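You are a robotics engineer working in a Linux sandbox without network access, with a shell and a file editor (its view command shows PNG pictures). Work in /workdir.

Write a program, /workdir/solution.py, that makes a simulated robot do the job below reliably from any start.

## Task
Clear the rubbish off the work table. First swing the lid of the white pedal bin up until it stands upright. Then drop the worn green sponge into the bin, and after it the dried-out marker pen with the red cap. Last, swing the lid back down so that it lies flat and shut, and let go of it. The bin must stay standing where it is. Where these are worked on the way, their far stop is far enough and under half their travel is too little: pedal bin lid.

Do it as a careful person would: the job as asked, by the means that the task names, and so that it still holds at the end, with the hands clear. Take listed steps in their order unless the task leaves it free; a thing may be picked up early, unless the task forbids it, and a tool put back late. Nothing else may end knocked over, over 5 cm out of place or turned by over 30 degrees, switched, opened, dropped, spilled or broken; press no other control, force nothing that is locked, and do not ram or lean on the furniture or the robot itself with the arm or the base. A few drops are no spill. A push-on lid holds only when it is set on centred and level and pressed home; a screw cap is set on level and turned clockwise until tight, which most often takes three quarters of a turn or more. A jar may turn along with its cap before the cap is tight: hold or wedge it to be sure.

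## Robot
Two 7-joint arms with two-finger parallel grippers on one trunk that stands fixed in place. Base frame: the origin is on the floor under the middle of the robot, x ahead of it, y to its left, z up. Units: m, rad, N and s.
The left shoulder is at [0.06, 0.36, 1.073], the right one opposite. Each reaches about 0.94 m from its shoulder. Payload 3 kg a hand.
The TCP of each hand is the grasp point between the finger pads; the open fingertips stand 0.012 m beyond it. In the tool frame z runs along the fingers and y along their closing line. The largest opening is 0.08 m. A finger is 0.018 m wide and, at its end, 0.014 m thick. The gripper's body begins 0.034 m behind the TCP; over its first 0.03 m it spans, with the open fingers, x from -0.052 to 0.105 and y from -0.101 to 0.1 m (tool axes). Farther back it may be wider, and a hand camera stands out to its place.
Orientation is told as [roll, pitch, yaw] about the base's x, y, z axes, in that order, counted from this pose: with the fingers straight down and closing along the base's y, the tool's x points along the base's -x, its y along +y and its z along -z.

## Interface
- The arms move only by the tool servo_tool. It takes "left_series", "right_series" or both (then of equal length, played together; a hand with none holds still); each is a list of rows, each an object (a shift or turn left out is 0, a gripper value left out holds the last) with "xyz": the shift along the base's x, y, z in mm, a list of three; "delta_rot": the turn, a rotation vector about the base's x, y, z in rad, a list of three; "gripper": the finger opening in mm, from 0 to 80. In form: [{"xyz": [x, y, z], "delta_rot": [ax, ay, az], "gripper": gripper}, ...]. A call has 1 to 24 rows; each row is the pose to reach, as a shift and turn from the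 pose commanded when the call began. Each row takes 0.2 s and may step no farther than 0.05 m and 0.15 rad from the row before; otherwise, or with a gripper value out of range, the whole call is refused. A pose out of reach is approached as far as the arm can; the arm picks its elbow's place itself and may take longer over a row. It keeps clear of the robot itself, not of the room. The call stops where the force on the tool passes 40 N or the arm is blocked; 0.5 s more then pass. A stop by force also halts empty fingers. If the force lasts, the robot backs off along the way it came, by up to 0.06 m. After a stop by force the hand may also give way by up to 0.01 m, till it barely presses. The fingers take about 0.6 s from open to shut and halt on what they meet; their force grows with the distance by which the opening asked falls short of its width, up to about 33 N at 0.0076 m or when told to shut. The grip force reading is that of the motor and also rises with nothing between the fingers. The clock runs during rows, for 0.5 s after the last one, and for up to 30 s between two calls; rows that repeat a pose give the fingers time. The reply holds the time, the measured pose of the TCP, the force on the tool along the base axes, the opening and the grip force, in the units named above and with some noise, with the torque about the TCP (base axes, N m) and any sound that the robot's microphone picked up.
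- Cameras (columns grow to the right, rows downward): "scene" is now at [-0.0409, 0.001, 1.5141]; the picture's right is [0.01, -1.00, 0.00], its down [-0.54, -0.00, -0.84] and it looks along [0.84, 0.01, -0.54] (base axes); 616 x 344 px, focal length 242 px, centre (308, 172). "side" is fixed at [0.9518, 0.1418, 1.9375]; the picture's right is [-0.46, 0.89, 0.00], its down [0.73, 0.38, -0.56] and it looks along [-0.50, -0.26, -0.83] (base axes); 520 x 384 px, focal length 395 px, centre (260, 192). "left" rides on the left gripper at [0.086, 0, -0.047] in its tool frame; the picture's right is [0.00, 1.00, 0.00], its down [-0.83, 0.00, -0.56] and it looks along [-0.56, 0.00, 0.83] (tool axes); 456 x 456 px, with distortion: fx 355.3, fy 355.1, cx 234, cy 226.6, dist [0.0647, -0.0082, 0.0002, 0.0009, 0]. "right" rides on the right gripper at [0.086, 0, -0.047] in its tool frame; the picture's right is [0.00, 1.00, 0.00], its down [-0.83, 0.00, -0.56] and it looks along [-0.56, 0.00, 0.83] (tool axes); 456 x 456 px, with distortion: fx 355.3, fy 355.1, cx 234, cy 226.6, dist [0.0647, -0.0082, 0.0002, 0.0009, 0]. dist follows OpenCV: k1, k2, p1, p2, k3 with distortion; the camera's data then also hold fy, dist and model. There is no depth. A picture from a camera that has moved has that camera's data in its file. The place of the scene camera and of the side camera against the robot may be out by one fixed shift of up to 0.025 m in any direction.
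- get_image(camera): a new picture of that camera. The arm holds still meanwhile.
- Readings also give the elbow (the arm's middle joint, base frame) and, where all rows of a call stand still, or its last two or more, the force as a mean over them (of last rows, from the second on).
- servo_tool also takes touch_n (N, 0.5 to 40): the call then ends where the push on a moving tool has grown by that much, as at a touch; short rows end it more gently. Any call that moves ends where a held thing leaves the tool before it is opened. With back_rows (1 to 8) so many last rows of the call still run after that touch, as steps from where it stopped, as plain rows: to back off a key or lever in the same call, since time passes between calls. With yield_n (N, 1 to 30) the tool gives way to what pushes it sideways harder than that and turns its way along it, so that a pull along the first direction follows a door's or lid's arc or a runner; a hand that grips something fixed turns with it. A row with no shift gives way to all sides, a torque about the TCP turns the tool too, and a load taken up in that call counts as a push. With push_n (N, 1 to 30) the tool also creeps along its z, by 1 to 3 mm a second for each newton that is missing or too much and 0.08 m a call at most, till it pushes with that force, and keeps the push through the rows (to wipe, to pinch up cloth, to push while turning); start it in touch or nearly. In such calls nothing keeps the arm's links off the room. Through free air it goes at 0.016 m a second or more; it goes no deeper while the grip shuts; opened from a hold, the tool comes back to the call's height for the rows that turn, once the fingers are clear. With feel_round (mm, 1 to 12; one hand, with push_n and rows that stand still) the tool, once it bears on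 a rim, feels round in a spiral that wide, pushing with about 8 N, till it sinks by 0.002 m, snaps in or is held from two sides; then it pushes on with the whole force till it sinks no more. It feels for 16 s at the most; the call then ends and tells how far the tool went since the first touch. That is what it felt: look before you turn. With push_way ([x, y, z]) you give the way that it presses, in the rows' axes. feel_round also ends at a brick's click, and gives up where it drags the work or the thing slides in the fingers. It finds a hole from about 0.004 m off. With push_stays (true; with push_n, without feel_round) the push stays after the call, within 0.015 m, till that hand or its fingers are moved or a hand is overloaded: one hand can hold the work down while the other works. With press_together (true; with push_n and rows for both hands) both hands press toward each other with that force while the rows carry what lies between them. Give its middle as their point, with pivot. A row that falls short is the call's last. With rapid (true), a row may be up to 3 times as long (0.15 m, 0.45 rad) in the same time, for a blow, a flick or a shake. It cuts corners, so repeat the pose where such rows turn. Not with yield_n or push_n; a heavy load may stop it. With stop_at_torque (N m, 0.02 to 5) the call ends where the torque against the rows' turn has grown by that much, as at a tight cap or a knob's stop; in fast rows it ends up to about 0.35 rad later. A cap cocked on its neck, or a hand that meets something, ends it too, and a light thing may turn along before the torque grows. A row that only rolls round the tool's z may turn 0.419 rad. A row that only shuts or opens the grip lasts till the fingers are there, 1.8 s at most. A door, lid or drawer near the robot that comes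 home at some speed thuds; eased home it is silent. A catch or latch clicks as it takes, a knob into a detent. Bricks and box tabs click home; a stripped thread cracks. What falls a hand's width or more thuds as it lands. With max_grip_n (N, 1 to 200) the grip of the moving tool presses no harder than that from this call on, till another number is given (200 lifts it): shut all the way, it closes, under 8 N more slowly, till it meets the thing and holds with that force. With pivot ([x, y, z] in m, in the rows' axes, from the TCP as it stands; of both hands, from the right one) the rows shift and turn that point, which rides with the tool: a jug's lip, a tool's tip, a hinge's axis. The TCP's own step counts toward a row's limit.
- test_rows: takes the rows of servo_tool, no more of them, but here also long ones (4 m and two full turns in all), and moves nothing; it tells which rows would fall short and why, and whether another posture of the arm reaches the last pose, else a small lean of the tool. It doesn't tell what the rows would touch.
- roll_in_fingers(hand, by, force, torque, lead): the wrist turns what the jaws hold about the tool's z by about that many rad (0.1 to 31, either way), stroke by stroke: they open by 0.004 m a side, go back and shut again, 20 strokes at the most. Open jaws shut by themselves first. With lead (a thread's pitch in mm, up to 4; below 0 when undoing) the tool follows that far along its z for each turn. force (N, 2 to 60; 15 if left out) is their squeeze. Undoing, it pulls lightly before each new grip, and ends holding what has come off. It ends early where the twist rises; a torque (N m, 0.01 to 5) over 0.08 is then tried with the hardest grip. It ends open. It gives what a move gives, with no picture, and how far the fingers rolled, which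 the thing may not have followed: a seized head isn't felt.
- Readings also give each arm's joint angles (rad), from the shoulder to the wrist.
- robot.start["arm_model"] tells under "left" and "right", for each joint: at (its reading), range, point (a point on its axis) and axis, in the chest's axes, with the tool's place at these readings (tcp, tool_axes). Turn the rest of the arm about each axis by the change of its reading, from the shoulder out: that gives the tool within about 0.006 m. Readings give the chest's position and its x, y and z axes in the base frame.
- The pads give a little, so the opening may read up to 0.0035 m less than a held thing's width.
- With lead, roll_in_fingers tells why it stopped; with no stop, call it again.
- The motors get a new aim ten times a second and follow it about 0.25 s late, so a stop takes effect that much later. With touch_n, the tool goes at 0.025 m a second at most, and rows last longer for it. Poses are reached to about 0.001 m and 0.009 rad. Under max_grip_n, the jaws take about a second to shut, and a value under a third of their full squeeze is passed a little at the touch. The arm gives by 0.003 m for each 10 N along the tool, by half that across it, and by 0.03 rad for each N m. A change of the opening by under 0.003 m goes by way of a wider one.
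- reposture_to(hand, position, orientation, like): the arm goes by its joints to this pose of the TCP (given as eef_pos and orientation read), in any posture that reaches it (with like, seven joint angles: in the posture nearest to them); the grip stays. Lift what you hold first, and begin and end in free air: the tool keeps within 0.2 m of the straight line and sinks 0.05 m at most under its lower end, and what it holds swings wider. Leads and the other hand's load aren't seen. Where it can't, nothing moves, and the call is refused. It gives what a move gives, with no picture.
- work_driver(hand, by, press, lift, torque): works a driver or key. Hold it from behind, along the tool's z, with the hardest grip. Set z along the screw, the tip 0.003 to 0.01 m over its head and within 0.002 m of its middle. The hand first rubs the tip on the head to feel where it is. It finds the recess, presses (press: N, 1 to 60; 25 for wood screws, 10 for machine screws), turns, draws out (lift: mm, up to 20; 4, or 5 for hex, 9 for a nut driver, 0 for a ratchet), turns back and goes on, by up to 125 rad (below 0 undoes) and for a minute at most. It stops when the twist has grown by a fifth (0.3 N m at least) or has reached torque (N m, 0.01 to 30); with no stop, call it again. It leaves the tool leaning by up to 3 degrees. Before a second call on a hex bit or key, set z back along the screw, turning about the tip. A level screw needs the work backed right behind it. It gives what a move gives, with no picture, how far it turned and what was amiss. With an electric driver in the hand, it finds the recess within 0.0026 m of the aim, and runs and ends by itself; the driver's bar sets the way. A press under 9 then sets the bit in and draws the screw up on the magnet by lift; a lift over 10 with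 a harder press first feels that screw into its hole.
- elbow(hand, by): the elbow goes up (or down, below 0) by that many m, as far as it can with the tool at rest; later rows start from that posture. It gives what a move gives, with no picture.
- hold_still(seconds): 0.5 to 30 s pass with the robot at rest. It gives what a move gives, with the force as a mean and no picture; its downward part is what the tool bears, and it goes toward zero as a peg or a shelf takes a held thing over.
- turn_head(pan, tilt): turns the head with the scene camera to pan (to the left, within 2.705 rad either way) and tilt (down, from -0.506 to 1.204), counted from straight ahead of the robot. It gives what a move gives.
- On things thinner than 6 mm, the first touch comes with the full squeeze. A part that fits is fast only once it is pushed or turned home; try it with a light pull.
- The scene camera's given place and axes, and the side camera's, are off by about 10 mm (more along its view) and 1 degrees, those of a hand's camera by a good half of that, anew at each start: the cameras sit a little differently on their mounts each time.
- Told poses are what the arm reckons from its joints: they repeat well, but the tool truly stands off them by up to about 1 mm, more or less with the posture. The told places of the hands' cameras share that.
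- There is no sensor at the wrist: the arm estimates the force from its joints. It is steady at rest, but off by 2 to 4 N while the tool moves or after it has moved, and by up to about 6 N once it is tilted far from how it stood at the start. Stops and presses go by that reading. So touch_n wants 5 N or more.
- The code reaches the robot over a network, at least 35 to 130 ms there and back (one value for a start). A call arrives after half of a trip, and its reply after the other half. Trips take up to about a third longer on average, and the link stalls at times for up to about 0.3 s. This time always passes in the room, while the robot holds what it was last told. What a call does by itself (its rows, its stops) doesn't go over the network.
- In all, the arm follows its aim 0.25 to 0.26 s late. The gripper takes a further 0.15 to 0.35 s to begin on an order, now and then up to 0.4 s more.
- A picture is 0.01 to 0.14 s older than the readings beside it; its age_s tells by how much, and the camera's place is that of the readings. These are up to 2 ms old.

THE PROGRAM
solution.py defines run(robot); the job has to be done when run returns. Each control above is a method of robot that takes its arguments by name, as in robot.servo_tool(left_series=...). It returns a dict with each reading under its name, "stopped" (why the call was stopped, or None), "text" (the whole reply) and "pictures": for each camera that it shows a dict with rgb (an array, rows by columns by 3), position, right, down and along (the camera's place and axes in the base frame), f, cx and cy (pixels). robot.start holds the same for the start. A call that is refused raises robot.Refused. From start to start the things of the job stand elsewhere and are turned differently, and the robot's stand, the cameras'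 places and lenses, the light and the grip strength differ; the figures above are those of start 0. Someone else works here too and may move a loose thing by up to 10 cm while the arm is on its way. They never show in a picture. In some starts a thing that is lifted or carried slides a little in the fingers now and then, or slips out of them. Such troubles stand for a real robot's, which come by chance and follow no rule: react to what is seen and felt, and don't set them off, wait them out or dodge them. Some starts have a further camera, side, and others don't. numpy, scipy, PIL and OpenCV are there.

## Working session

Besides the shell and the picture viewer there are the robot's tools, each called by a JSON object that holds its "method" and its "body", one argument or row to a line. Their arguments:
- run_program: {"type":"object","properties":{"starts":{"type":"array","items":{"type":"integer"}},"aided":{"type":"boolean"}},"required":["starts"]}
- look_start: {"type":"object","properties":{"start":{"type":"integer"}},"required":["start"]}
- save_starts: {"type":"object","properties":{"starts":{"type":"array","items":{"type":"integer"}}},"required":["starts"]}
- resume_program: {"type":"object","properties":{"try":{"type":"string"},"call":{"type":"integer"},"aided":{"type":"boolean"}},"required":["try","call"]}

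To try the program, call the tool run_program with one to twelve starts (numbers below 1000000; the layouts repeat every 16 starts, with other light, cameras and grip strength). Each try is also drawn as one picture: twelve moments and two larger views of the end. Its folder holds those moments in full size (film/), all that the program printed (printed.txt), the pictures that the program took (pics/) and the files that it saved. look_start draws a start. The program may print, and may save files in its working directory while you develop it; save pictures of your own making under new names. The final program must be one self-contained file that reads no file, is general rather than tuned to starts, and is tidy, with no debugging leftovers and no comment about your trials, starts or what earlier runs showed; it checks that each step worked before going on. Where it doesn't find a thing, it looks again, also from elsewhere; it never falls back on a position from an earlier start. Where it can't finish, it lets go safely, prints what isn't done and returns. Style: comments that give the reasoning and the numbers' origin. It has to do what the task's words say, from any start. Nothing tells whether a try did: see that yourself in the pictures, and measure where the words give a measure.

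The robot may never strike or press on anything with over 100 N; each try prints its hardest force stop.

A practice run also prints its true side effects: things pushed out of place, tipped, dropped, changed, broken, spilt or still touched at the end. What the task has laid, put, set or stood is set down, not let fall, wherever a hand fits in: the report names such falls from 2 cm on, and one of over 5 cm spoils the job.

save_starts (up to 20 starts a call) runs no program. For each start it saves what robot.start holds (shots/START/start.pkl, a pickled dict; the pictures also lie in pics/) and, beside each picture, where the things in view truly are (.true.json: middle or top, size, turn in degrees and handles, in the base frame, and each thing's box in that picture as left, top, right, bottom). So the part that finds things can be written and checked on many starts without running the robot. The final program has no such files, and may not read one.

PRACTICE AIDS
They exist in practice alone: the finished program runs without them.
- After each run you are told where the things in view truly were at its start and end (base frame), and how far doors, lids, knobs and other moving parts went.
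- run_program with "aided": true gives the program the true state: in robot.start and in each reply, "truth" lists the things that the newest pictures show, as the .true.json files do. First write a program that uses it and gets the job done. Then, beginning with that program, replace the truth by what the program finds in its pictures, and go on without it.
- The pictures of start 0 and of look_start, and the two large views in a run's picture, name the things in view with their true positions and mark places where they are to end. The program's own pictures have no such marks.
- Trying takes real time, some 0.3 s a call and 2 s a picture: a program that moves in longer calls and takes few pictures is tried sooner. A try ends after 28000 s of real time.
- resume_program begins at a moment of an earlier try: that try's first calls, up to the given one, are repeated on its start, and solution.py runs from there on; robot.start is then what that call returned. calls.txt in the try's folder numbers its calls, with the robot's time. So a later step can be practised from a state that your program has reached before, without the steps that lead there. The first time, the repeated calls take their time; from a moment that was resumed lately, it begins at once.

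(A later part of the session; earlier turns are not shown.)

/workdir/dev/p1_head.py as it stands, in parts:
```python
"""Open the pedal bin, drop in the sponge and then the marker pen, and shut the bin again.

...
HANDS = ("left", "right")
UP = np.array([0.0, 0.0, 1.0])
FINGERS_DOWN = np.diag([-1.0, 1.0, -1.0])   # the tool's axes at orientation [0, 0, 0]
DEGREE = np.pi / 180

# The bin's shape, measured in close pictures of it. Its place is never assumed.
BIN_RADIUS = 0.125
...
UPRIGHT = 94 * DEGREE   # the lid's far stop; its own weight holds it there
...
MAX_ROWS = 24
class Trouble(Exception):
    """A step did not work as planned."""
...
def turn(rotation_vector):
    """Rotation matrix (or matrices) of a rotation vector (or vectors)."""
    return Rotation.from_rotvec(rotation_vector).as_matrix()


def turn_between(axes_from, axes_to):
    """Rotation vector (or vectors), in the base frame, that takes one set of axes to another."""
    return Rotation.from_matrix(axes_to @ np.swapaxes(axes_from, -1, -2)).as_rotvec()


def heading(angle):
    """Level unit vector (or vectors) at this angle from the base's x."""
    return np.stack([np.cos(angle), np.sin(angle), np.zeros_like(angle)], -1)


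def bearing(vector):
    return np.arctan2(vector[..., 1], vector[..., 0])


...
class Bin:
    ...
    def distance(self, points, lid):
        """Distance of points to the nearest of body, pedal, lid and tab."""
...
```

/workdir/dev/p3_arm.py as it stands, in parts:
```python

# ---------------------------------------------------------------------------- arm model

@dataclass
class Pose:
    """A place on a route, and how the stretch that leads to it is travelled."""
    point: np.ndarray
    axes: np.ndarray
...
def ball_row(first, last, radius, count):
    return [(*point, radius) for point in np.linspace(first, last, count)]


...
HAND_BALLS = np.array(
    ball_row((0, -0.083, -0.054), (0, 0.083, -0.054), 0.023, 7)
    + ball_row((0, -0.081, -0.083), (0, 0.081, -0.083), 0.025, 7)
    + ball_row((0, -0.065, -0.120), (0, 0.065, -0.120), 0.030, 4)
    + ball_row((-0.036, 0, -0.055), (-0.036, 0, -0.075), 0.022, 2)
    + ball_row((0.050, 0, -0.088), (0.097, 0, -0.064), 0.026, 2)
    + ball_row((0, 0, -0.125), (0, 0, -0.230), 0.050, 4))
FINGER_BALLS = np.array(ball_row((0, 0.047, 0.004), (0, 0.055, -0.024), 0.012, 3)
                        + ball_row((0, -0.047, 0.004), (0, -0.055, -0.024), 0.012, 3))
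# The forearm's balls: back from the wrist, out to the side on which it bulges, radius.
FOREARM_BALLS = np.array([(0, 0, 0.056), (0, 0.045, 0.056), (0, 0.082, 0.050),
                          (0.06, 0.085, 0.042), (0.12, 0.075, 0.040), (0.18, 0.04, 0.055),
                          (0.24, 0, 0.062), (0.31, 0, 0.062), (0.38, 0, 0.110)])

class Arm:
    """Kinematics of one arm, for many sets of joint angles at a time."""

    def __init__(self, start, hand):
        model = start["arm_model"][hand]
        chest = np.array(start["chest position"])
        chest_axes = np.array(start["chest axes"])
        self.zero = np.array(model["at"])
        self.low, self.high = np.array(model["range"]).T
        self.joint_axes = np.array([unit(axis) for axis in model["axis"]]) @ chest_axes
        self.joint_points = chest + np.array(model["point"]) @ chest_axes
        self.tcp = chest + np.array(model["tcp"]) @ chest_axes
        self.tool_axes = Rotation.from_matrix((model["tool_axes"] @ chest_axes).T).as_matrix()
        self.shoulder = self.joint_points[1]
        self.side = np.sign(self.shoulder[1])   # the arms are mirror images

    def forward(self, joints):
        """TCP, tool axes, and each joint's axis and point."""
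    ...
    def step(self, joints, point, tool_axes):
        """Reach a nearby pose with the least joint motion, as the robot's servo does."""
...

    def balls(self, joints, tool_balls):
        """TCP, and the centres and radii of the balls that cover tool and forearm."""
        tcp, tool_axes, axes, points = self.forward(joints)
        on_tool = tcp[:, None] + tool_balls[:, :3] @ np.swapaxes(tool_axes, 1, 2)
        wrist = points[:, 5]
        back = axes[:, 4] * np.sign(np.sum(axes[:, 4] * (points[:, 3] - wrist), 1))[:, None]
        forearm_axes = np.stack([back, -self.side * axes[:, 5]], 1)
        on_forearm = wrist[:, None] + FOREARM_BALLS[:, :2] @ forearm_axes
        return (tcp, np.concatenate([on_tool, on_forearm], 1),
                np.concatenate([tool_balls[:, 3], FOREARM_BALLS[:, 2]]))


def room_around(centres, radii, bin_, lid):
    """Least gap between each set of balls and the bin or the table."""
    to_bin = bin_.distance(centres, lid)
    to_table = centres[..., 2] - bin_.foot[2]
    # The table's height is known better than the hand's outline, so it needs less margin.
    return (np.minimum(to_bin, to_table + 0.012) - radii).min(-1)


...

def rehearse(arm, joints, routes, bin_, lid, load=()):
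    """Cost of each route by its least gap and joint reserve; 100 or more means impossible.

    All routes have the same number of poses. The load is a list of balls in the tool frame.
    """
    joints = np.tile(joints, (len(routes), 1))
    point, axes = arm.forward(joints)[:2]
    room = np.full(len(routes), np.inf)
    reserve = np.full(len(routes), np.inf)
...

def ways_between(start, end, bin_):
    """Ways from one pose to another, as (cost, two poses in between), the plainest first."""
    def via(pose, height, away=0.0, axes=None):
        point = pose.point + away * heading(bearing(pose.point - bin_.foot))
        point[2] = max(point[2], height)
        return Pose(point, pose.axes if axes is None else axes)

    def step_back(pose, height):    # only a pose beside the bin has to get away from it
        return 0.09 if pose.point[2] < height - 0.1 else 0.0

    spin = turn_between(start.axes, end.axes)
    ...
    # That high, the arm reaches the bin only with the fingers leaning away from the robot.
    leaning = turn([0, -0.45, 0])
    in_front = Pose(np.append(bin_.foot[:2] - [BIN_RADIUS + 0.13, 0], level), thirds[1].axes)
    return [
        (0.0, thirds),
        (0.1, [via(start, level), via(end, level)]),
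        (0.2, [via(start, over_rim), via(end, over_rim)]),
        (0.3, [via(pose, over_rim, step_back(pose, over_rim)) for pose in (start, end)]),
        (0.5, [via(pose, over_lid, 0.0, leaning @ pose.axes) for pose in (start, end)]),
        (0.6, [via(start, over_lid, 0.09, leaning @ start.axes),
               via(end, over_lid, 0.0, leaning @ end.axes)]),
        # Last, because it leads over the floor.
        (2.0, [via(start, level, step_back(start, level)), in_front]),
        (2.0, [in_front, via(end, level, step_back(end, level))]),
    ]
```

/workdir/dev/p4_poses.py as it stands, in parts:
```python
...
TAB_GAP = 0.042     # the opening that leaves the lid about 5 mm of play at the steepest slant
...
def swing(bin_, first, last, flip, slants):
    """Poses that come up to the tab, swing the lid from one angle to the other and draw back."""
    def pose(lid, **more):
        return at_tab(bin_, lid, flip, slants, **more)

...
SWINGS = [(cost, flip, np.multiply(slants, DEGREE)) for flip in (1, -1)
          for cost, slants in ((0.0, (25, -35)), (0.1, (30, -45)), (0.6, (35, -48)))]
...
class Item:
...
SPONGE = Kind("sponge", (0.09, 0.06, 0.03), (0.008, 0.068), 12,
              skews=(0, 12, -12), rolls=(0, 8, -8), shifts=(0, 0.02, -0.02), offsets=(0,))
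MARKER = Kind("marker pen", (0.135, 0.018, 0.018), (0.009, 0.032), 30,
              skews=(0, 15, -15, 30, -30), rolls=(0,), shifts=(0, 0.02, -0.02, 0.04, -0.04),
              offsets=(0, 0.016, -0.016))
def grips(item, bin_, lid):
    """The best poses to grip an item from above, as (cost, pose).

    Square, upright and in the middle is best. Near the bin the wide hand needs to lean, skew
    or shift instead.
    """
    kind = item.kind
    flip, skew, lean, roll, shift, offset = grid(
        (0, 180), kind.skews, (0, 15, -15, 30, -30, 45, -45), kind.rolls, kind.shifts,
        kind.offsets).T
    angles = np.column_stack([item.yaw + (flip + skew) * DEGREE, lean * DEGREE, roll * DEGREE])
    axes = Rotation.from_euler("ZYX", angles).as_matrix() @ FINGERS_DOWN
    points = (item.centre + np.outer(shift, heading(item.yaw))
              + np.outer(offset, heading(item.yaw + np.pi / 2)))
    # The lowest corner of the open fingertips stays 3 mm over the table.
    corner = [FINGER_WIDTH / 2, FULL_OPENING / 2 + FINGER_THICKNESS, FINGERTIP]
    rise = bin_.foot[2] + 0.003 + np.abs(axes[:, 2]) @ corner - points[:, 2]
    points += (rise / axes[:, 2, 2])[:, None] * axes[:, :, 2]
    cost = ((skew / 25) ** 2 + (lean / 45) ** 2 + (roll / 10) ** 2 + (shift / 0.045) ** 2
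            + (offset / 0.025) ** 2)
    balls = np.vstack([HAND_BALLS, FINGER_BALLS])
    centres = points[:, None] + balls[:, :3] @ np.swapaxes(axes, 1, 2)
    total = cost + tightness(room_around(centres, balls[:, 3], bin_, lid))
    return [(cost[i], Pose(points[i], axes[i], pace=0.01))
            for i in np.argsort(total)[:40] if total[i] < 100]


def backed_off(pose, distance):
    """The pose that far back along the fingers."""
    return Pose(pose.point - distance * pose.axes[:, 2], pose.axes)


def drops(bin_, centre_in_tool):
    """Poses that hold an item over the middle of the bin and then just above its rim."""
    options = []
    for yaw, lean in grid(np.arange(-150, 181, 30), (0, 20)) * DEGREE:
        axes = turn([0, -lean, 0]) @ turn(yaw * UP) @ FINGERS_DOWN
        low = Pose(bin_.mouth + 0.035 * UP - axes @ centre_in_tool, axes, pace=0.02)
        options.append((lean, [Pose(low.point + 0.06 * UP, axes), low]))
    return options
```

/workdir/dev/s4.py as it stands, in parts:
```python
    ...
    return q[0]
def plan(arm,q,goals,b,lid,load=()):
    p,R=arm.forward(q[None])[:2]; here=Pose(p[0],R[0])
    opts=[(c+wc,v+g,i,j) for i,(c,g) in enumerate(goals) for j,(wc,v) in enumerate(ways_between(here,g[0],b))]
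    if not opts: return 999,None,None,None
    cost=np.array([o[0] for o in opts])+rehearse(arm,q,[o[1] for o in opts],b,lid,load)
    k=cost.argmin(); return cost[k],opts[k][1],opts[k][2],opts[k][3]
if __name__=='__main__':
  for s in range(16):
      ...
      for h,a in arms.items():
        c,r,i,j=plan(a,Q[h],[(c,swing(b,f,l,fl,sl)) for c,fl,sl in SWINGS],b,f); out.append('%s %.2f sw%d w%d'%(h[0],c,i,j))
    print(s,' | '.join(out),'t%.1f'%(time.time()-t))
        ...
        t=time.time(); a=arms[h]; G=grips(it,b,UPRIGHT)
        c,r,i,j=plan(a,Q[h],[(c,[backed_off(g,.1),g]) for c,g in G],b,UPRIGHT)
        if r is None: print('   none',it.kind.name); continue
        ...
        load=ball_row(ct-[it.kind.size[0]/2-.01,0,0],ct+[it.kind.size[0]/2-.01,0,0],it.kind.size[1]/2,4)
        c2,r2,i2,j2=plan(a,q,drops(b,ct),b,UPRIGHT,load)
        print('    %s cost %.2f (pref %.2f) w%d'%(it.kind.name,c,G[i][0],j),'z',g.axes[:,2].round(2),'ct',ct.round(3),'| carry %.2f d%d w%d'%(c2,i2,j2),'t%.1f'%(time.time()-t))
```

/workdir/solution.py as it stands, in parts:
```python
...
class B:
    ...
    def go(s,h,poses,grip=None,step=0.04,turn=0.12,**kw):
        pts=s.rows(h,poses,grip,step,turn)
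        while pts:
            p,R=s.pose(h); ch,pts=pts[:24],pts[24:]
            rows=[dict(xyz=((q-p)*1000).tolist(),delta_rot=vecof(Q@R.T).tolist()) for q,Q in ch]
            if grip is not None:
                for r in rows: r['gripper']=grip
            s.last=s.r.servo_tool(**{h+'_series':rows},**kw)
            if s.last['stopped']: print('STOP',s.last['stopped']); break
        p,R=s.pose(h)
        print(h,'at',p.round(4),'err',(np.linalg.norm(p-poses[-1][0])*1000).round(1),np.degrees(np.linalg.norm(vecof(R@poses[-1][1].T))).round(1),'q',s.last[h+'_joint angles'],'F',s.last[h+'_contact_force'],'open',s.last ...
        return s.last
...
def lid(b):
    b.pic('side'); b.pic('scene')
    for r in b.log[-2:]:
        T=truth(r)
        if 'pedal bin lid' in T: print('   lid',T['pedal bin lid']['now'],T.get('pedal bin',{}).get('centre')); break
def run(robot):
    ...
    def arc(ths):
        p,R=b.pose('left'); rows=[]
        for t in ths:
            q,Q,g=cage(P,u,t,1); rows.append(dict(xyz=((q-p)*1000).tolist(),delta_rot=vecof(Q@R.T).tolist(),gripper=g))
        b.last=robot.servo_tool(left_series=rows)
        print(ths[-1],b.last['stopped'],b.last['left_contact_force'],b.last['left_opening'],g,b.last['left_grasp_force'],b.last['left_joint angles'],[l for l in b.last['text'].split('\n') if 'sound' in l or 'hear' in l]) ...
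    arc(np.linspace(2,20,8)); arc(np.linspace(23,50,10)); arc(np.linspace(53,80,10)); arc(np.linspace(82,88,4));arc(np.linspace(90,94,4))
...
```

```bash
cd /workdir; python3 - <<'EOF'
s=open('dev/p3_arm.py').read()
a=s.index("FINGER_BALLS = np.array("); b=s.index("# The forearm's balls")
s=s[:a]+s[b:]
s=s.replace('''

class Arm:''','''

def finger_balls(opening):
    return [ball for side in (1, -1)
            for ball in ball_row((0, side * (opening / 2 + 0.007), 0.004),
                                 (0, side * (opening / 2 + 0.015), -0.024), 0.012, 3)]


def place_balls(balls, tcp, tool_axes):
    """Centres and radii of balls that ride on the tool, for many poses of it."""
    balls = np.asarray(balls)
    return tcp[:, None] + balls[:, :3] @ np.swapaxes(tool_axes, 1, 2), balls[:, 3]


class Arm:''')
a=s.index("    def balls(self"); b=s.index("def ways_between")
s=s[:a]+'''    def forearm(self, joints):
        """TCP, and the centres and radii of the balls that cover the forearm."""
        tcp, _, axes, points = self.forward(joints)
        wrist = points[:, 5]
        back = axes[:, 4] * np.sign(np.sum(axes[:, 4] * (points[:, 3] - wrist), 1))[:, None]
        forearm_axes = np.stack([back, -self.side * axes[:, 5]], 1)
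        return tcp, wrist[:, None] + FOREARM_BALLS[:, :2] @ forearm_axes, FOREARM_BALLS[:, 2]


def gap_to_bin(centres, radii, bin_, lid):
    return (bin_.distance(centres, lid) - radii).min(-1)


def gap_to_both(centres, radii, bin_, lid):
    """Least gap to the bin or the table. The table's height is the surer, by some 10 mm."""
    to_table = (centres[..., 2] - radii).min(-1) - bin_.foot[2]
    return np.minimum(gap_to_bin(centres, radii, bin_, lid), to_table + 0.010)


def tightness(gap):
    """Cost of a gap: none from 45 mm on. Under 10 mm, the models' errors could close it."""
    return np.where(gap < 0.010, IMPOSSIBLE + 100 * (0.010 - gap),
                    3 * np.clip(1 - gap / 0.045, 0, 1) ** 2)


def rehearse(arm, joints, routes, bin_, lid, tip_balls):
    """Cost of each route, by its least gaps and its least reserve of joint range.

    All routes have the same number of poses. The tip balls cover the fingers and their load.
    They are only kept off the bin, since they have to come close to the table.
    """
    joints = np.tile(joints, (len(routes), 1))
    point, axes = arm.forward(joints)[:2]
    body_gap, tip_gap, reserve = np.full((3, len(routes)), np.inf)
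    for poses in zip(*routes):
        shift = np.array([pose.point for pose in poses]) - point
        spin = turn_between(axes, np.array([pose.axes for pose in poses]))
        at_lid = poses[0].lid is not None
        lid = poses[0].lid if at_lid else lid
        count = int(max(np.linalg.norm(shift, axis=1).max() / 0.03,
                        np.linalg.norm(spin, axis=1).max() / 0.12)) + 1
        for _ in range(count):
            point, axes = point + shift / count, turn(spin / count) @ axes
            joints = arm.step(joints, point, axes)
            tcp, *forearm = arm.forearm(joints)
            for balls in (forearm, place_balls(HAND_BALLS, point, axes)):
                body_gap = np.minimum(body_gap, gap_to_both(*balls, bin_, lid))
            if not at_lid:
                tips = place_balls(tip_balls, point, axes)
                tip_gap = np.minimum(tip_gap, gap_to_bin(*tips, bin_, lid))
            # The elbow counts as spent 0.4 rad before its stop: there the arm is stretched.
            free = np.minimum(joints - arm.low - [0, 0, 0, 0.4, 0, 0, 0], arm.high - joints)
            reached = np.linalg.norm(tcp - point, axis=1) < 0.004
            reserve = np.minimum(reserve, np.where(reached, free.min(1), 0))
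    strain = np.where(reserve < 0.08, IMPOSSIBLE, 2 * np.clip(1 - reserve / 0.4, 0, 1) ** 2)
    # The fingers are slim and their place is known well, so they may come 10 mm nearer.
    return tightness(body_gap) + tightness(tip_gap + 0.010) + strain


'''+s[b:]
s=s.replace('''arm model

@dataclass''','''arm model

IMPOSSIBLE = 100    # the cost from which a route must not be taken


@dataclass''')
open('dev/p3_arm.py','w').write(s)
s=open('dev/p4_poses.py').read()
s=s.replace('''    balls = np.vstack([HAND_BALLS, FINGER_BALLS])
    centres = points[:, None] + balls[:, :3] @ np.swapaxes(axes, 1, 2)
    total = cost + tightness(room_around(centres, balls[:, 3], bin_, lid))
''','''    total = cost + tightness(gap_to_both(*place_balls(HAND_BALLS, points, axes), bin_, lid))
''').replace("total[i] < 100","total[i] < IMPOSSIBLE")
open('dev/p4_poses.py','w').write(s)
s=open('dev/s4.py').read()
s=s.replace("load=())","load)").replace("for c,fl,sl in SWINGS],b,f)","for c,fl,sl in SWINGS],b,f,finger_balls(TAB_GAP))").replace("for c,g in G],b,UPRIGHT)","for c,g in G],b,UPRIGHT,finger_balls(.08))").replace("b,UPRIGHT,load)","b,UPRIGHT,load+finger_balls(it.kind.size[1]))")
open('dev/s4.py','w').write(s)
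EOF
python3 dev/s4.py
```

```text
0 l 1.47 sw1 w0 | r 1.49 sw3 w1 | l 1.45 sw1 w0 | r 1.36 sw3 w0 t0.5
    sponge cost 0.00 (pref 0.00) w0 z [ 0.  0. -1.] ct [ 0.     0.    -0.001] | carry 1.43 d8 w1 t0.6
    marker pen cost 0.21 (pref 0.11) w0 z [-0.22 -0.14 -0.97] ct [-0.     0.     0.008] | carry 0.62 d12 w4 t0.6
1 l 1.49 sw1 w0 | r 1.52 sw4 w0 | l 1.45 sw1 w0 | r 1.45 sw4 w0 t0.5
    sponge cost 0.00 (pref 0.00) w0 z [ 0.  0. -1.] ct [ 0.     0.    -0.001] | carry 1.43 d8 w1 t0.6
    marker pen cost 0.42 (pref 0.20) w1 z [ 0.  0. -1.] ct [-0.02   0.     0.006] | carry 0.25 d8 w1 t0.6
2 l 1.48 sw0 w1 | r 1.47 sw4 w0 | l 1.36 sw0 w0 | r 1.45 sw4 w0 t0.5
    sponge cost 1.51 (pref 1.31) w0 z [-0.42  0.3  -0.86] ct [0.   0.   0.01] | carry 101.92 d12 w4 t0.6
    marker pen cost 0.46 (pref 0.31) w0 z [ 0.25 -0.07 -0.97] ct [-0.019  0.     0.013] | carry 0.22 d10 w1 t0.6
3 l 1.48 sw1 w0 | r 1.55 sw3 w1 | l 1.46 sw1 w0 | r 1.37 sw3 w0 t0.5
    sponge cost 0.00 (pref 0.00) w0 z [ 0.  0. -1.] ct [ 0.     0.    -0.001] | carry 1.43 d8 w1 t0.6
    marker pen cost 0.01 (pref 0.00) w0 z [ 0.  0. -1.] ct [0.    0.    0.006] | carry 0.25 d8 w1 t0.6
4 l 1.47 sw1 w0 | r 2.15 sw3 w1 | l 1.45 sw1 w0 | r 1.93 sw3 w0 t0.5
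    sponge cost 0.13 (pref 0.11) w0 z [ 0.13  0.23 -0.97] ct [0.    0.    0.001] | carry 1.94 d8 w5 t0.6
    marker pen cost 0.01 (pref 0.00) w0 z [ 0.  0. -1.] ct [0.    0.    0.006] | carry 0.25 d8 w1 t0.5
5 l 1.47 sw1 w0 | r 1.58 sw3 w1 | l 1.45 sw1 w0 | r 1.37 sw3 w0 t0.5
    sponge cost 0.00 (pref 0.00) w0 z [ 0.  0. -1.] ct [ 0.     0.    -0.001] | carry 1.43 d12 w1 t0.6
    marker pen cost 1.54 (pref 1.23) w0 z [ 0.37 -0.33 -0.87] ct [0.035 0.    0.03 ] | carry 100.22 d2 w1 t0.6
6 l 101.36 sw0 w0 | r 1.50 sw4 w0 | l 101.34 sw0 w0 | r 1.45 sw4 w0 t0.5
    sponge cost 0.78 (pref 0.64) w0 z [-0.23  0.44 -0.87] ct [0.017 0.    0.012] | carry 2.69 d8 w4 t0.5
    marker pen cost 0.34 (pref 0.11) w0 z [-0.25 -0.07 -0.97] ct [0.    0.    0.008] | carry 100.62 d10 w4 t0.6
7 l 101.36 sw0 w0 | r 2.01 sw0 w1 | l 101.34 sw0 w0 | r 1.64 sw3 w0 t0.5
    sponge cost 0.12 (pref 0.00) w0 z [ 0.  0. -1.] ct [ 0.     0.    -0.001] | carry 1.43 d8 w1 t0.5
    marker pen cost 0.50 (pref 0.20) w1 z [ 0.  0. -1.] ct [-0.02   0.     0.006] | carry 0.25 d8 w1 t0.5
8 l 2.30 sw5 w0 | r 101.46 sw3 w1 | l 2.17 sw5 w0 | r 101.54 sw3 w1 t0.5
    sponge cost 0.13 (pref 0.00) w0 z [ 0.  0. -1.] ct [ 0.     0.    -0.001] | carry 1.94 d20 w4 t0.6
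    marker pen cost 0.71 (pref 0.44) w0 z [-0.44 -0.23 -0.87] ct [0.   0.   0.01] | carry 100.22 d2 w1 t0.6
9 l 1.50 sw1 w0 | r 1.52 sw4 w0 | l 1.45 sw1 w0 | r 1.45 sw4 w0 t0.5
    sponge cost 0.00 (pref 0.00) w0 z [ 0.  0. -1.] ct [ 0.     0.    -0.001] | carry 1.43 d8 w1 t0.6
    marker pen cost 0.11 (pref 0.11) w0 z [ 0.02 -0.26 -0.97] ct [-0.     0.     0.008] | carry 0.62 d8 w4 t0.5
10 l 2.03 sw2 w0 | r 2.05 sw5 w0 | l 1.99 sw2 w0 | r 2.00 sw5 w0 t0.5
    sponge cost 2.07 (pref 1.51) w0 z [ 0.38  0.34 -0.86] ct [0.017 0.    0.019] | carry 101.43 d10 w1 t0.4
    marker pen cost 0.78 (pref 0.64) w0 z [ 0.29 -0.4  -0.87] ct [0.017 0.    0.02 ] | carry 0.71 d8 w3 t0.5
11 l 1.51 sw1 w0 | r 1.51 sw4 w0 | l 1.45 sw1 w0 | r 1.45 sw4 w0 t0.5
    sponge cost 0.58 (pref 0.44) w0 z [-0.41  0.29 -0.87] ct [0.    0.    0.002] | carry 2.65 d17 w2 t0.6
    marker pen cost 1.00 (pref 0.47) w1 z [ 0.25 -0.06 -0.97] ct [0.    0.    0.008] | carry 0.27 d10 w1 t0.6
12 l 2.05 sw2 w0 | r 1.98 sw5 w0 | l 2.00 sw2 w0 | r 1.97 sw5 w0 t0.5
    sponge cost 0.46 (pref 0.20) w1 z [ 0.  0. -1.] ct [-0.02   0.    -0.001] | carry 1.43 d8 w1 t0.6
    marker pen cost 0.40 (pref 0.20) w0 z [ 0.  0. -1.] ct [-0.02   0.     0.006] | carry 0.36 d6 w1 t0.5
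13 l 1.46 sw1 w0 | r 2.40 sw1 w1 | l 1.45 sw1 w0 | r 2.45 sw4 w0 t0.5
    sponge cost 0.10 (pref 0.00) w1 z [ 0.  0. -1.] ct [ 0.     0.    -0.001] | carry 1.44 d8 w1 t0.5
    marker pen cost 0.69 (pref 0.47) w1 z [ 0.24 -0.1  -0.97] ct [0.    0.    0.008] | carry 0.22 d8 w1 t0.6
14 l 1.47 sw1 w0 | r 1.67 sw3 w1 | l 1.45 sw1 w0 | r 1.53 sw3 w0 t0.5
    sponge cost 0.14 (pref 0.11) w0 z [-0.07 -0.25 -0.97] ct [0.    0.    0.001] | carry 1.43 d8 w1 t0.5
    marker pen cost 0.10 (pref 0.00) w1 z [ 0.  0. -1.] ct [0.    0.    0.006] | carry 0.25 d8 w1 t0.5
15 l 101.46 sw0 w1 | r 1.36 sw0 w0 | l 101.90 sw3 w1 | r 1.34 sw0 w0 t0.5
    sponge cost 0.00 (pref 0.00) w0 z [ 0.  0. -1.] ct [ 0.     0.    -0.001] | carry 1.43 d14 w1 t0.6
    marker pen cost 0.08 (pref 0.00) w0 z [ 0.  0. -1.] ct [0.    0.    0.006] | carry 1.50 d14 w4 t0.6
```

```bash
cd /workdir; python3 - <<'EOF'
s=open('dev/p3_arm.py').read()
s=s.replace("body_gap, tip_gap, reserve = np.full((3, len(routes)), np.inf)","arm_gap, hand_gap, tip_gap, reserve = np.full((4, len(routes)), np.inf)")
s=s.replace('''            for balls in (forearm, place_balls(HAND_BALLS, point, axes)):
                body_gap = np.minimum(body_gap, gap_to_both(*balls, bin_, lid))
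            if not at_lid:
                tips = place_balls(tip_balls, point, axes)
''','''            arm_gap = np.minimum(arm_gap, gap_to_both(*forearm, bin_, lid))
            if not at_lid:  # there, at_tab has set the hand's place against the lid
                hand, tips = (place_balls(balls, point, axes) for balls in (HAND_BALLS, tip_balls))
                hand_gap = np.minimum(hand_gap, gap_to_both(*hand, bin_, lid))
''')
s=s.replace("return tightness(body_gap) + tightness(tip_gap + 0.010) + strain","return tightness(arm_gap) + tightness(hand_gap) + tightness(tip_gap + 0.010) + strain")
s+='''
def best_route(arm, joints, goals, bin_, lid, tip_balls):
    """The cheapest route to one of the goals, as (cost, route).

    Goals are (cost, poses). While even the best route is tight, its two poses in between are
    varied at random, upward only, since unmodelled things stand on the table.
    """
    here = Pose(*(value[0] for value in arm.forward(joints[None])[:2]))
    options = [(cost + way_cost, way + poses) for cost, poses in goals
               for way_cost, way in ways_between(here, poses[0], bin_)]
    random = np.random.default_rng(0)

    def varied(pose):
        shift = random.normal(0, 0.03, 3)
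        shift[2] = abs(shift[2])
        return Pose(pose.point + shift, turn(random.normal(0, 0.25, 3)) @ pose.axes)

    for _ in range(4):
        hardship = rehearse(arm, joints, [route for _, route in options], bin_, lid, tip_balls)
        totals = hardship + [cost for cost, _ in options]
        order = np.argsort(totals)
        best = totals[order[0]], options[order[0]][1]
        if hardship[order[0]] < 1:
            break
        kept = [options[i] for i in order[:30]]
        options = kept + [(cost + 0.3, [varied(route[0]), varied(route[1])] + route[2:])
                          for cost, route in kept for _ in range(10)]
    return best

'''
s=s.replace('''    def via(pose, height, away=0.0, axes=None):
        point = pose.point + away * heading(bearing(pose.point - bin_.foot))
        point[2] = max(point[2], height)
        return Pose(point, pose.axes if axes is None else axes)
''','''    def via(pose, height, away=0.0, axes=None):
        point = pose.point + away * heading(bearing(pose.point - bin_.foot))
        point[2] = max(point[2], height)
        return Pose(point, pose.axes if axes is None else axes)

    def plumb(pose):
        return turn(bearing(-pose.axes[:, 0]) * UP) @ FINGERS_DOWN
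''')
s=s.replace('''        (0.5, [via(pose, over_lid, 0.0, leaning @ pose.axes) for pose in (start, end)]),
        (0.6, [via(start, over_lid, 0.09, leaning @ start.axes),
               via(end, over_lid, 0.0, leaning @ end.axes)]),
''','''        (0.3, [via(pose, over_rim, step_back(pose, over_rim), plumb(pose))
               for pose in (start, end)]),
        (0.7, [via(pose, over_lid, 0.0, leaning @ plumb(pose)) for pose in (start, end)]),
        (0.7, [via(pose, over_lid, step_back(pose, over_rim), leaning @ plumb(pose))
               for pose in (start, end)]),
''')
open('dev/p3_arm.py','w').write(s)
s=open('dev/p4_poses.py').read()
s=s.replace("bin_.mouth + 0.035 * UP - axes","bin_.mouth + 0.05 * UP - axes").replace("low.point + 0.06 * UP","low.point + 0.05 * UP")
open('dev/p4_poses.py','w').write(s)
s=open('dev/s4.py').read()
a=s.index("def plan"); b=s.index("if __name__")
s=s[:a]+'''def plan(arm,q,goals,b,lid,load):
    c,r=best_route(arm,q,goals,b,lid,load)
    return c,r,[i for i,(cc,g) in enumerate(goals) if g[-1] is r[-1]][0],int(100*max(r[0].point[2],r[1].point[2]))
'''+s[b:]
open('dev/s4.py','w').write(s)
EOF
python3 dev/s4.py
```

```text
0 l 0.13 sw1 w121 | r 0.15 sw3 w126 | l 0.11 sw1 w132 | r 0.02 sw3 w133 t0.5
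    sponge cost 0.00 (pref 0.00) w111 z [ 0.  0. -1.] ct [ 0.     0.    -0.001] | carry 0.43 d10 w114 t0.6
    marker pen cost 0.21 (pref 0.11) w111 z [-0.22 -0.14 -0.97] ct [-0.     0.     0.008] | carry 0.70 d10 w137 t0.6
1 l 0.15 sw1 w121 | r 0.18 sw4 w121 | l 0.11 sw1 w132 | r 0.11 sw4 w132 t0.4
    sponge cost 0.00 (pref 0.00) w111 z [ 0.  0. -1.] ct [ 0.     0.    -0.001] | carry 0.43 d10 w114 t0.6
    marker pen cost 0.42 (pref 0.20) w126 z [ 0.  0. -1.] ct [-0.02   0.     0.006] | carry 0.10 d10 w115 t0.6
2 l 0.14 sw0 w126 | r 0.13 sw4 w121 | l 0.02 sw0 w133 | r 0.11 sw4 w132 t0.4
    sponge cost 1.53 (pref 1.31) w111 z [-0.42  0.3  -0.86] ct [0.   0.   0.01] | carry 1.03 d10 w137 t0.6
    marker pen cost 0.54 (pref 0.31) w111 z [ 0.25 -0.07 -0.97] ct [-0.019  0.     0.013] | carry 0.10 d10 w115 t0.6
3 l 0.14 sw1 w121 | r 0.21 sw3 w126 | l 0.12 sw1 w132 | r 0.02 sw3 w133 t0.4
    sponge cost 0.00 (pref 0.00) w111 z [ 0.  0. -1.] ct [ 0.     0.    -0.001] | carry 0.43 d10 w114 t0.6
    marker pen cost 0.01 (pref 0.00) w111 z [ 0.  0. -1.] ct [0.    0.    0.006] | carry 0.10 d10 w115 t0.6
4 l 0.13 sw1 w121 | r 0.80 sw3 w126 | l 0.11 sw1 w132 | r 0.59 sw3 w133 t0.4
    sponge cost 0.13 (pref 0.11) w111 z [ 0.13  0.23 -0.97] ct [0.    0.    0.001] | carry 1.44 d10 w137 t0.6
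    marker pen cost 0.01 (pref 0.00) w111 z [ 0.  0. -1.] ct [0.    0.    0.006] | carry 0.10 d10 w115 t0.5
5 l 0.13 sw1 w121 | r 0.23 sw3 w126 | l 0.11 sw1 w132 | r 0.02 sw3 w133 t0.4
    sponge cost 0.00 (pref 0.00) w111 z [ 0.  0. -1.] ct [ 0.     0.    -0.001] | carry 0.43 d12 w114 t0.6
    marker pen cost 1.67 (pref 1.23) w111 z [ 0.37 -0.33 -0.87] ct [0.035 0.    0.03 ] | carry 0.64 d10 w121 t0.9
6 l 100.02 sw0 w120 | r 0.16 sw4 w121 | l 100.10 sw0 w136 | r 0.11 sw4 w132 t2.6
    sponge cost 0.78 (pref 0.64) w111 z [-0.23  0.44 -0.87] ct [0.017 0.    0.012] | carry 1.03 d10 w137 t0.5
    marker pen cost 0.34 (pref 0.11) w111 z [-0.25 -0.07 -0.97] ct [0.    0.    0.008] | carry 1.10 d12 w138 t0.9
7 l 100.02 sw0 w120 | r 0.67 sw0 w126 | l 100.11 sw4 w132 | r 0.30 sw3 w133 t2.6
    sponge cost 0.12 (pref 0.00) w111 z [ 0.  0. -1.] ct [ 0.     0.    -0.001] | carry 0.43 d10 w114 t0.6
    marker pen cost 0.50 (pref 0.20) w126 z [ 0.  0. -1.] ct [-0.02   0.     0.006] | carry 0.10 d10 w115 t0.6
8 l 0.95 sw5 w121 | r 100.12 sw3 w126 | l 0.82 sw5 w132 | r 100.20 sw3 w136 t2.7
    sponge cost 0.13 (pref 0.00) w111 z [ 0.  0. -1.] ct [ 0.     0.    -0.001] | carry 1.69 d20 w137 t0.6
    marker pen cost 0.78 (pref 0.64) w111 z [-0.44 -0.23 -0.87] ct [0.017 0.    0.02 ] | carry 0.30 d6 w116 t0.6
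9 l 0.16 sw1 w121 | r 0.18 sw4 w121 | l 0.11 sw1 w132 | r 0.11 sw4 w132 t0.4
    sponge cost 0.00 (pref 0.00) w111 z [ 0.  0. -1.] ct [ 0.     0.    -0.001] | carry 0.43 d8 w114 t0.6
    marker pen cost 0.11 (pref 0.11) w111 z [ 0.02 -0.26 -0.97] ct [-0.     0.     0.008] | carry 0.70 d10 w137 t0.6
10 l 0.68 sw2 w121 | r 0.70 sw5 w121 | l 0.64 sw2 w132 | r 0.65 sw5 w132 t0.4
    sponge cost 2.44 (pref 1.51) w111 z [ 0.38  0.34 -0.86] ct [0.017 0.    0.019] | carry 0.93 d8 w122 t0.7
    marker pen cost 0.78 (pref 0.64) w111 z [ 0.29 -0.4  -0.87] ct [0.017 0.    0.02 ] | carry 0.59 d8 w116 t0.6
11 l 0.17 sw1 w121 | r 0.17 sw4 w121 | l 0.11 sw1 w132 | r 0.11 sw4 w132 t0.4
    sponge cost 0.58 (pref 0.44) w111 z [-0.41  0.29 -0.87] ct [0.    0.    0.002] | carry 0.74 d12 w116 t0.6
    marker pen cost 1.00 (pref 0.47) w126 z [ 0.25 -0.06 -0.97] ct [0.    0.    0.008] | carry 0.15 d10 w115 t0.6
12 l 0.70 sw2 w121 | r 0.64 sw5 w121 | l 0.65 sw2 w132 | r 0.63 sw5 w132 t0.4
    sponge cost 0.46 (pref 0.20) w126 z [ 0.  0. -1.] ct [-0.02   0.    -0.001] | carry 0.43 d10 w114 t0.6
    marker pen cost 0.40 (pref 0.20) w111 z [ 0.  0. -1.] ct [-0.02   0.     0.006] | carry 0.21 d10 w115 t0.6
13 l 0.12 sw1 w121 | r 1.06 sw1 w126 | l 0.11 sw1 w132 | r 1.11 sw4 w132 t1.5
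    sponge cost 0.10 (pref 0.00) w126 z [ 0.  0. -1.] ct [ 0.     0.    -0.001] | carry 0.44 d8 w114 t0.5
    marker pen cost 0.70 (pref 0.52) w126 z [ 0.26 -0.03 -0.97] ct [0.    0.    0.008] | carry 0.10 d10 w115 t0.6
14 l 0.12 sw1 w121 | r 0.33 sw3 w126 | l 0.11 sw1 w132 | r 0.19 sw3 w133 t0.4
    sponge cost 0.14 (pref 0.11) w111 z [-0.07 -0.25 -0.97] ct [0.    0.    0.001] | carry 0.43 d10 w114 t0.5
    marker pen cost 0.10 (pref 0.00) w126 z [ 0.  0. -1.] ct [0.    0.    0.006] | carry 0.10 d10 w115 t0.6
15 l 100.12 sw3 w126 | r 0.02 sw0 w120 | l 100.40 sw0 w142 | r 0.00 sw0 w133 t2.8
    sponge cost 0.00 (pref 0.00) w111 z [ 0.  0. -1.] ct [ 0.     0.    -0.001] | carry 0.43 d14 w114 t0.6
    marker pen cost 0.08 (pref 0.00) w111 z [ 0.  0. -1.] ct [0.    0.    0.006] | carry 1.62 d14 w137 t0.6
```

```bash
cd /workdir; cat > dev/p5_robot.py <<'EOF'

# ---------------------------------------------------------------------------- moving

class Driver:
    """Moves the arms along poses and keeps the newest readings."""

    def __init__(self, robot):
        self.robot = robot
        self.readings = robot.start

    def pose(self, hand):
        rotation = Rotation.from_euler("xyz", self.readings[f"{hand}_orientation"]).as_matrix()
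        return Pose(np.array(self.readings[f"{hand}_eef_pos"]), rotation @ FINGERS_DOWN)

    def joints(self, hand):
        return np.array(self.readings[f"{hand}_joint angles"])

    def opening(self, hand):
        return self.readings[f"{hand}_opening"]

    def send(self, hand, rows, **options):
        try:
            self.readings = self.robot.servo_tool(**{f"{hand}_series": rows}, **options)
        except self.robot.Refused as refusal:
            raise Trouble(f"a move of the {hand} hand was refused: {refusal}") from refusal
        if self.readings["stopped"]:
            raise Trouble(f"the {hand} hand was stopped: {self.readings['stopped']}")

    def set_fingers(self, hand, opening, **options):
        # Six rows and the pause after them give the fingers 1.7 s, enough for a slow start.
        self.send(hand, [{"gripper": 1000 * opening}] * 6, **options)

    def glide(self, hand, poses, **options):
        """Pass through the poses without halting at them, and make sure of the last one."""
        steps, last = [], self.pose(hand)
        for pose in poses:
            shift, spin = pose.point - last.point, turn_between(last.axes, pose.axes)
            count = int(max(np.linalg.norm(shift) / pose.pace, np.linalg.norm(spin) / 0.11)) + 1
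            steps += [(last.point + part * shift, turn(part * spin) @ last.axes)
                      for part in np.arange(1, count + 1) / count]
            last = pose
        for first in range(0, len(steps), MAX_ROWS):
            now = self.pose(hand)
            self.send(hand, [{"xyz": (1000 * (point - now.point)).tolist(),
                              "delta_rot": turn_between(now.axes, axes).tolist()}
                             for point, axes in steps[first:first + MAX_ROWS]], **options)
        now = self.pose(hand)
        # Six times the accuracy that the data sheet promises.
        if (np.linalg.norm(now.point - last.point) > 0.006
                or np.linalg.norm(turn_between(now.axes, last.axes)) > 0.054):
            raise Trouble(f"the {hand} hand fell short of its goal")

    def travel(self, hand, poses):
        """Halt at each pose, so that the lagging arm cuts none of the rehearsed corners."""
        for pose in poses:
            self.glide(hand, [pose])

EOF
cat > dev/e3.py <<'EOF'
import pickle
def run(robot):
    d=Driver(robot); arms={h:Arm(robot.start,h) for h in HANDS}; LOG=[]
    T={t['name']:t for t in robot.start['truth']}
    def look(c,tag):
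        r=robot.get_image(camera=c); T.update({t['name']:t for t in r['truth']})
        LOG.append(dict(tag=tag,cam=c,pic=r['pictures'][c],truth=dict(T)))
    for c,p in robot.start['pictures'].items(): LOG.append(dict(tag='start',cam=c,pic=p,truth=dict(T)))
    l=T['pedal bin lid']; b=Bin(np.array([*T['pedal bin']['centre'][:2],.7]),float(bearing(np.array(l['handles'][0])-l['pivot'])))
    cam={h:d.pose(h).axes.T@(robot.start['pictures'][h]['position']-d.pose(h).point) for h in HANDS}
    print('cam',cam)
    def item(kind):
        if kind is MARKER: return Item(MARKER,np.array(T['marker pen']['centre']),np.radians(T['marker pen']['yaw']))
        c=np.array(T['sponge']['corners']); e=max([c[1]-c[0],c[2]-c[1]],key=lambda v:np.hypot(*v[:2]))
        return Item(SPONGE,np.array(T['sponge']['centre']),float(bearing(e)))
    lid=0.
    def plan(h,goals,tips=None):
        c,r=best_route(arms[h],d.joints(h),goals,b,lid,tips or finger_balls(d.opening(h))); return c,r
    def go(h,goals,tips=None):
        c,r=plan(h,goals,tips); print(h,'cost %.2f'%c,d.joints(h))
        if c>=IMPOSSIBLE: raise Trouble('no route')
        d.travel(h,r)
    def home(h): go(h,[(0,[Pose(np.array([0.34,0.43*arms[h].side,1.27]),FINGERS_DOWN)])])
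    def do_swing(f,l):
        nonlocal lid
        best=None
        for h in HANDS:
            goals=[(c,swing(b,f,l,fl,sl)) for c,fl,sl in SWINGS]
            c,r=plan(h,goals,finger_balls(TAB_GAP))
            if best is None or c<best[0]: best=c,h,r
        c,h,r=best; print('swing',h,c)
        d.set_fingers(h,TAB_GAP); d.travel(h,r[:3]); look(h,'tab%d'%(f>1))
        d.glide(h,r[3:4]); d.glide(h,r[4:-2]); d.glide(h,r[-2:-1]); print('heard' in d.readings['text']); d.glide(h,r[-1:]); lid=l
        look(h,'tab%d'%(l>1)); print('lid',T['pedal bin lid']['now'])
        home(h); d.set_fingers(h,.08); look('scene','lid%d'%(l>1))
    try:
        for h in HANDS: home(h)
        robot.turn_head(pan=0,tilt=0.7); look('scene','lid0')
        for h in HANDS:
            for da in (-55,0,55):
                az=bearing(b.foot-arms[h].shoulder)+da*DEGREE*arms[h].side
                ax=turn(az*UP)@FINGERS_DOWN
                go(h,[(0,[Pose(b.mouth+0.19*UP-0.27*heading(az)-ax@cam[h],ax)])]); look(h,'survey')
            home(h)
        do_swing(0,UPRIGHT)
        for kind,h in ((SPONGE,'right'),(MARKER,'left')):
          for attempt in range(3):
            try:
                look(h,'home'); it=item(kind)
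                c,r=plan(h,[(c,[backed_off(g,.1),g]) for c,g in grips(it,b,lid)]); print(kind.name,c,it.centre)
                d.travel(h,r[:-1]); look(h,'hover'); it2=item(kind)
                if np.linalg.norm(it2.centre-it.centre)>0.004: print('MOVED',it2.centre); home(h); continue
                g=r[-1]; d.glide(h,[g],touch_n=15); d.set_fingers(h,0,max_grip_n=kind.force)
                print('grip',d.opening(h),d.readings[h+'_grasp_force'],d.readings[h+'_contact_force'])
                d.glide(h,[replace(r[-2],pace=0.02)]); look(h,'held'); print('lift',d.opening(h))
                ct=g.axes.T@(it.centre-g.point); ct[1]=0
                go(h,drops(b,ct),finger_balls(kind.size[1])+ball_row(ct-[kind.size[0]/2-.01,0,0],ct+[kind.size[0]/2-.01,0,0],kind.size[1]/2,4))
                print('over',d.opening(h)); d.set_fingers(h,.08); print([l for l in d.readings['text'].split('\n') if 'heard' in l]); look(h,'inside'); home(h); break
            except Trouble as e:
                print('TROUBLE',e,d.pose(h).point,d.opening(h)); d.set_fingers(h,.08); home(h)
        do_swing(UPRIGHT,0)
    finally:
        pickle.dump(LOG,open('log.pkl','wb'))
EOF
cat dev/p1_head.py dev/p3_arm.py dev/p4_poses.py dev/p5_robot.py dev/e3.py > solution.py
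```

```text
(no output)
```

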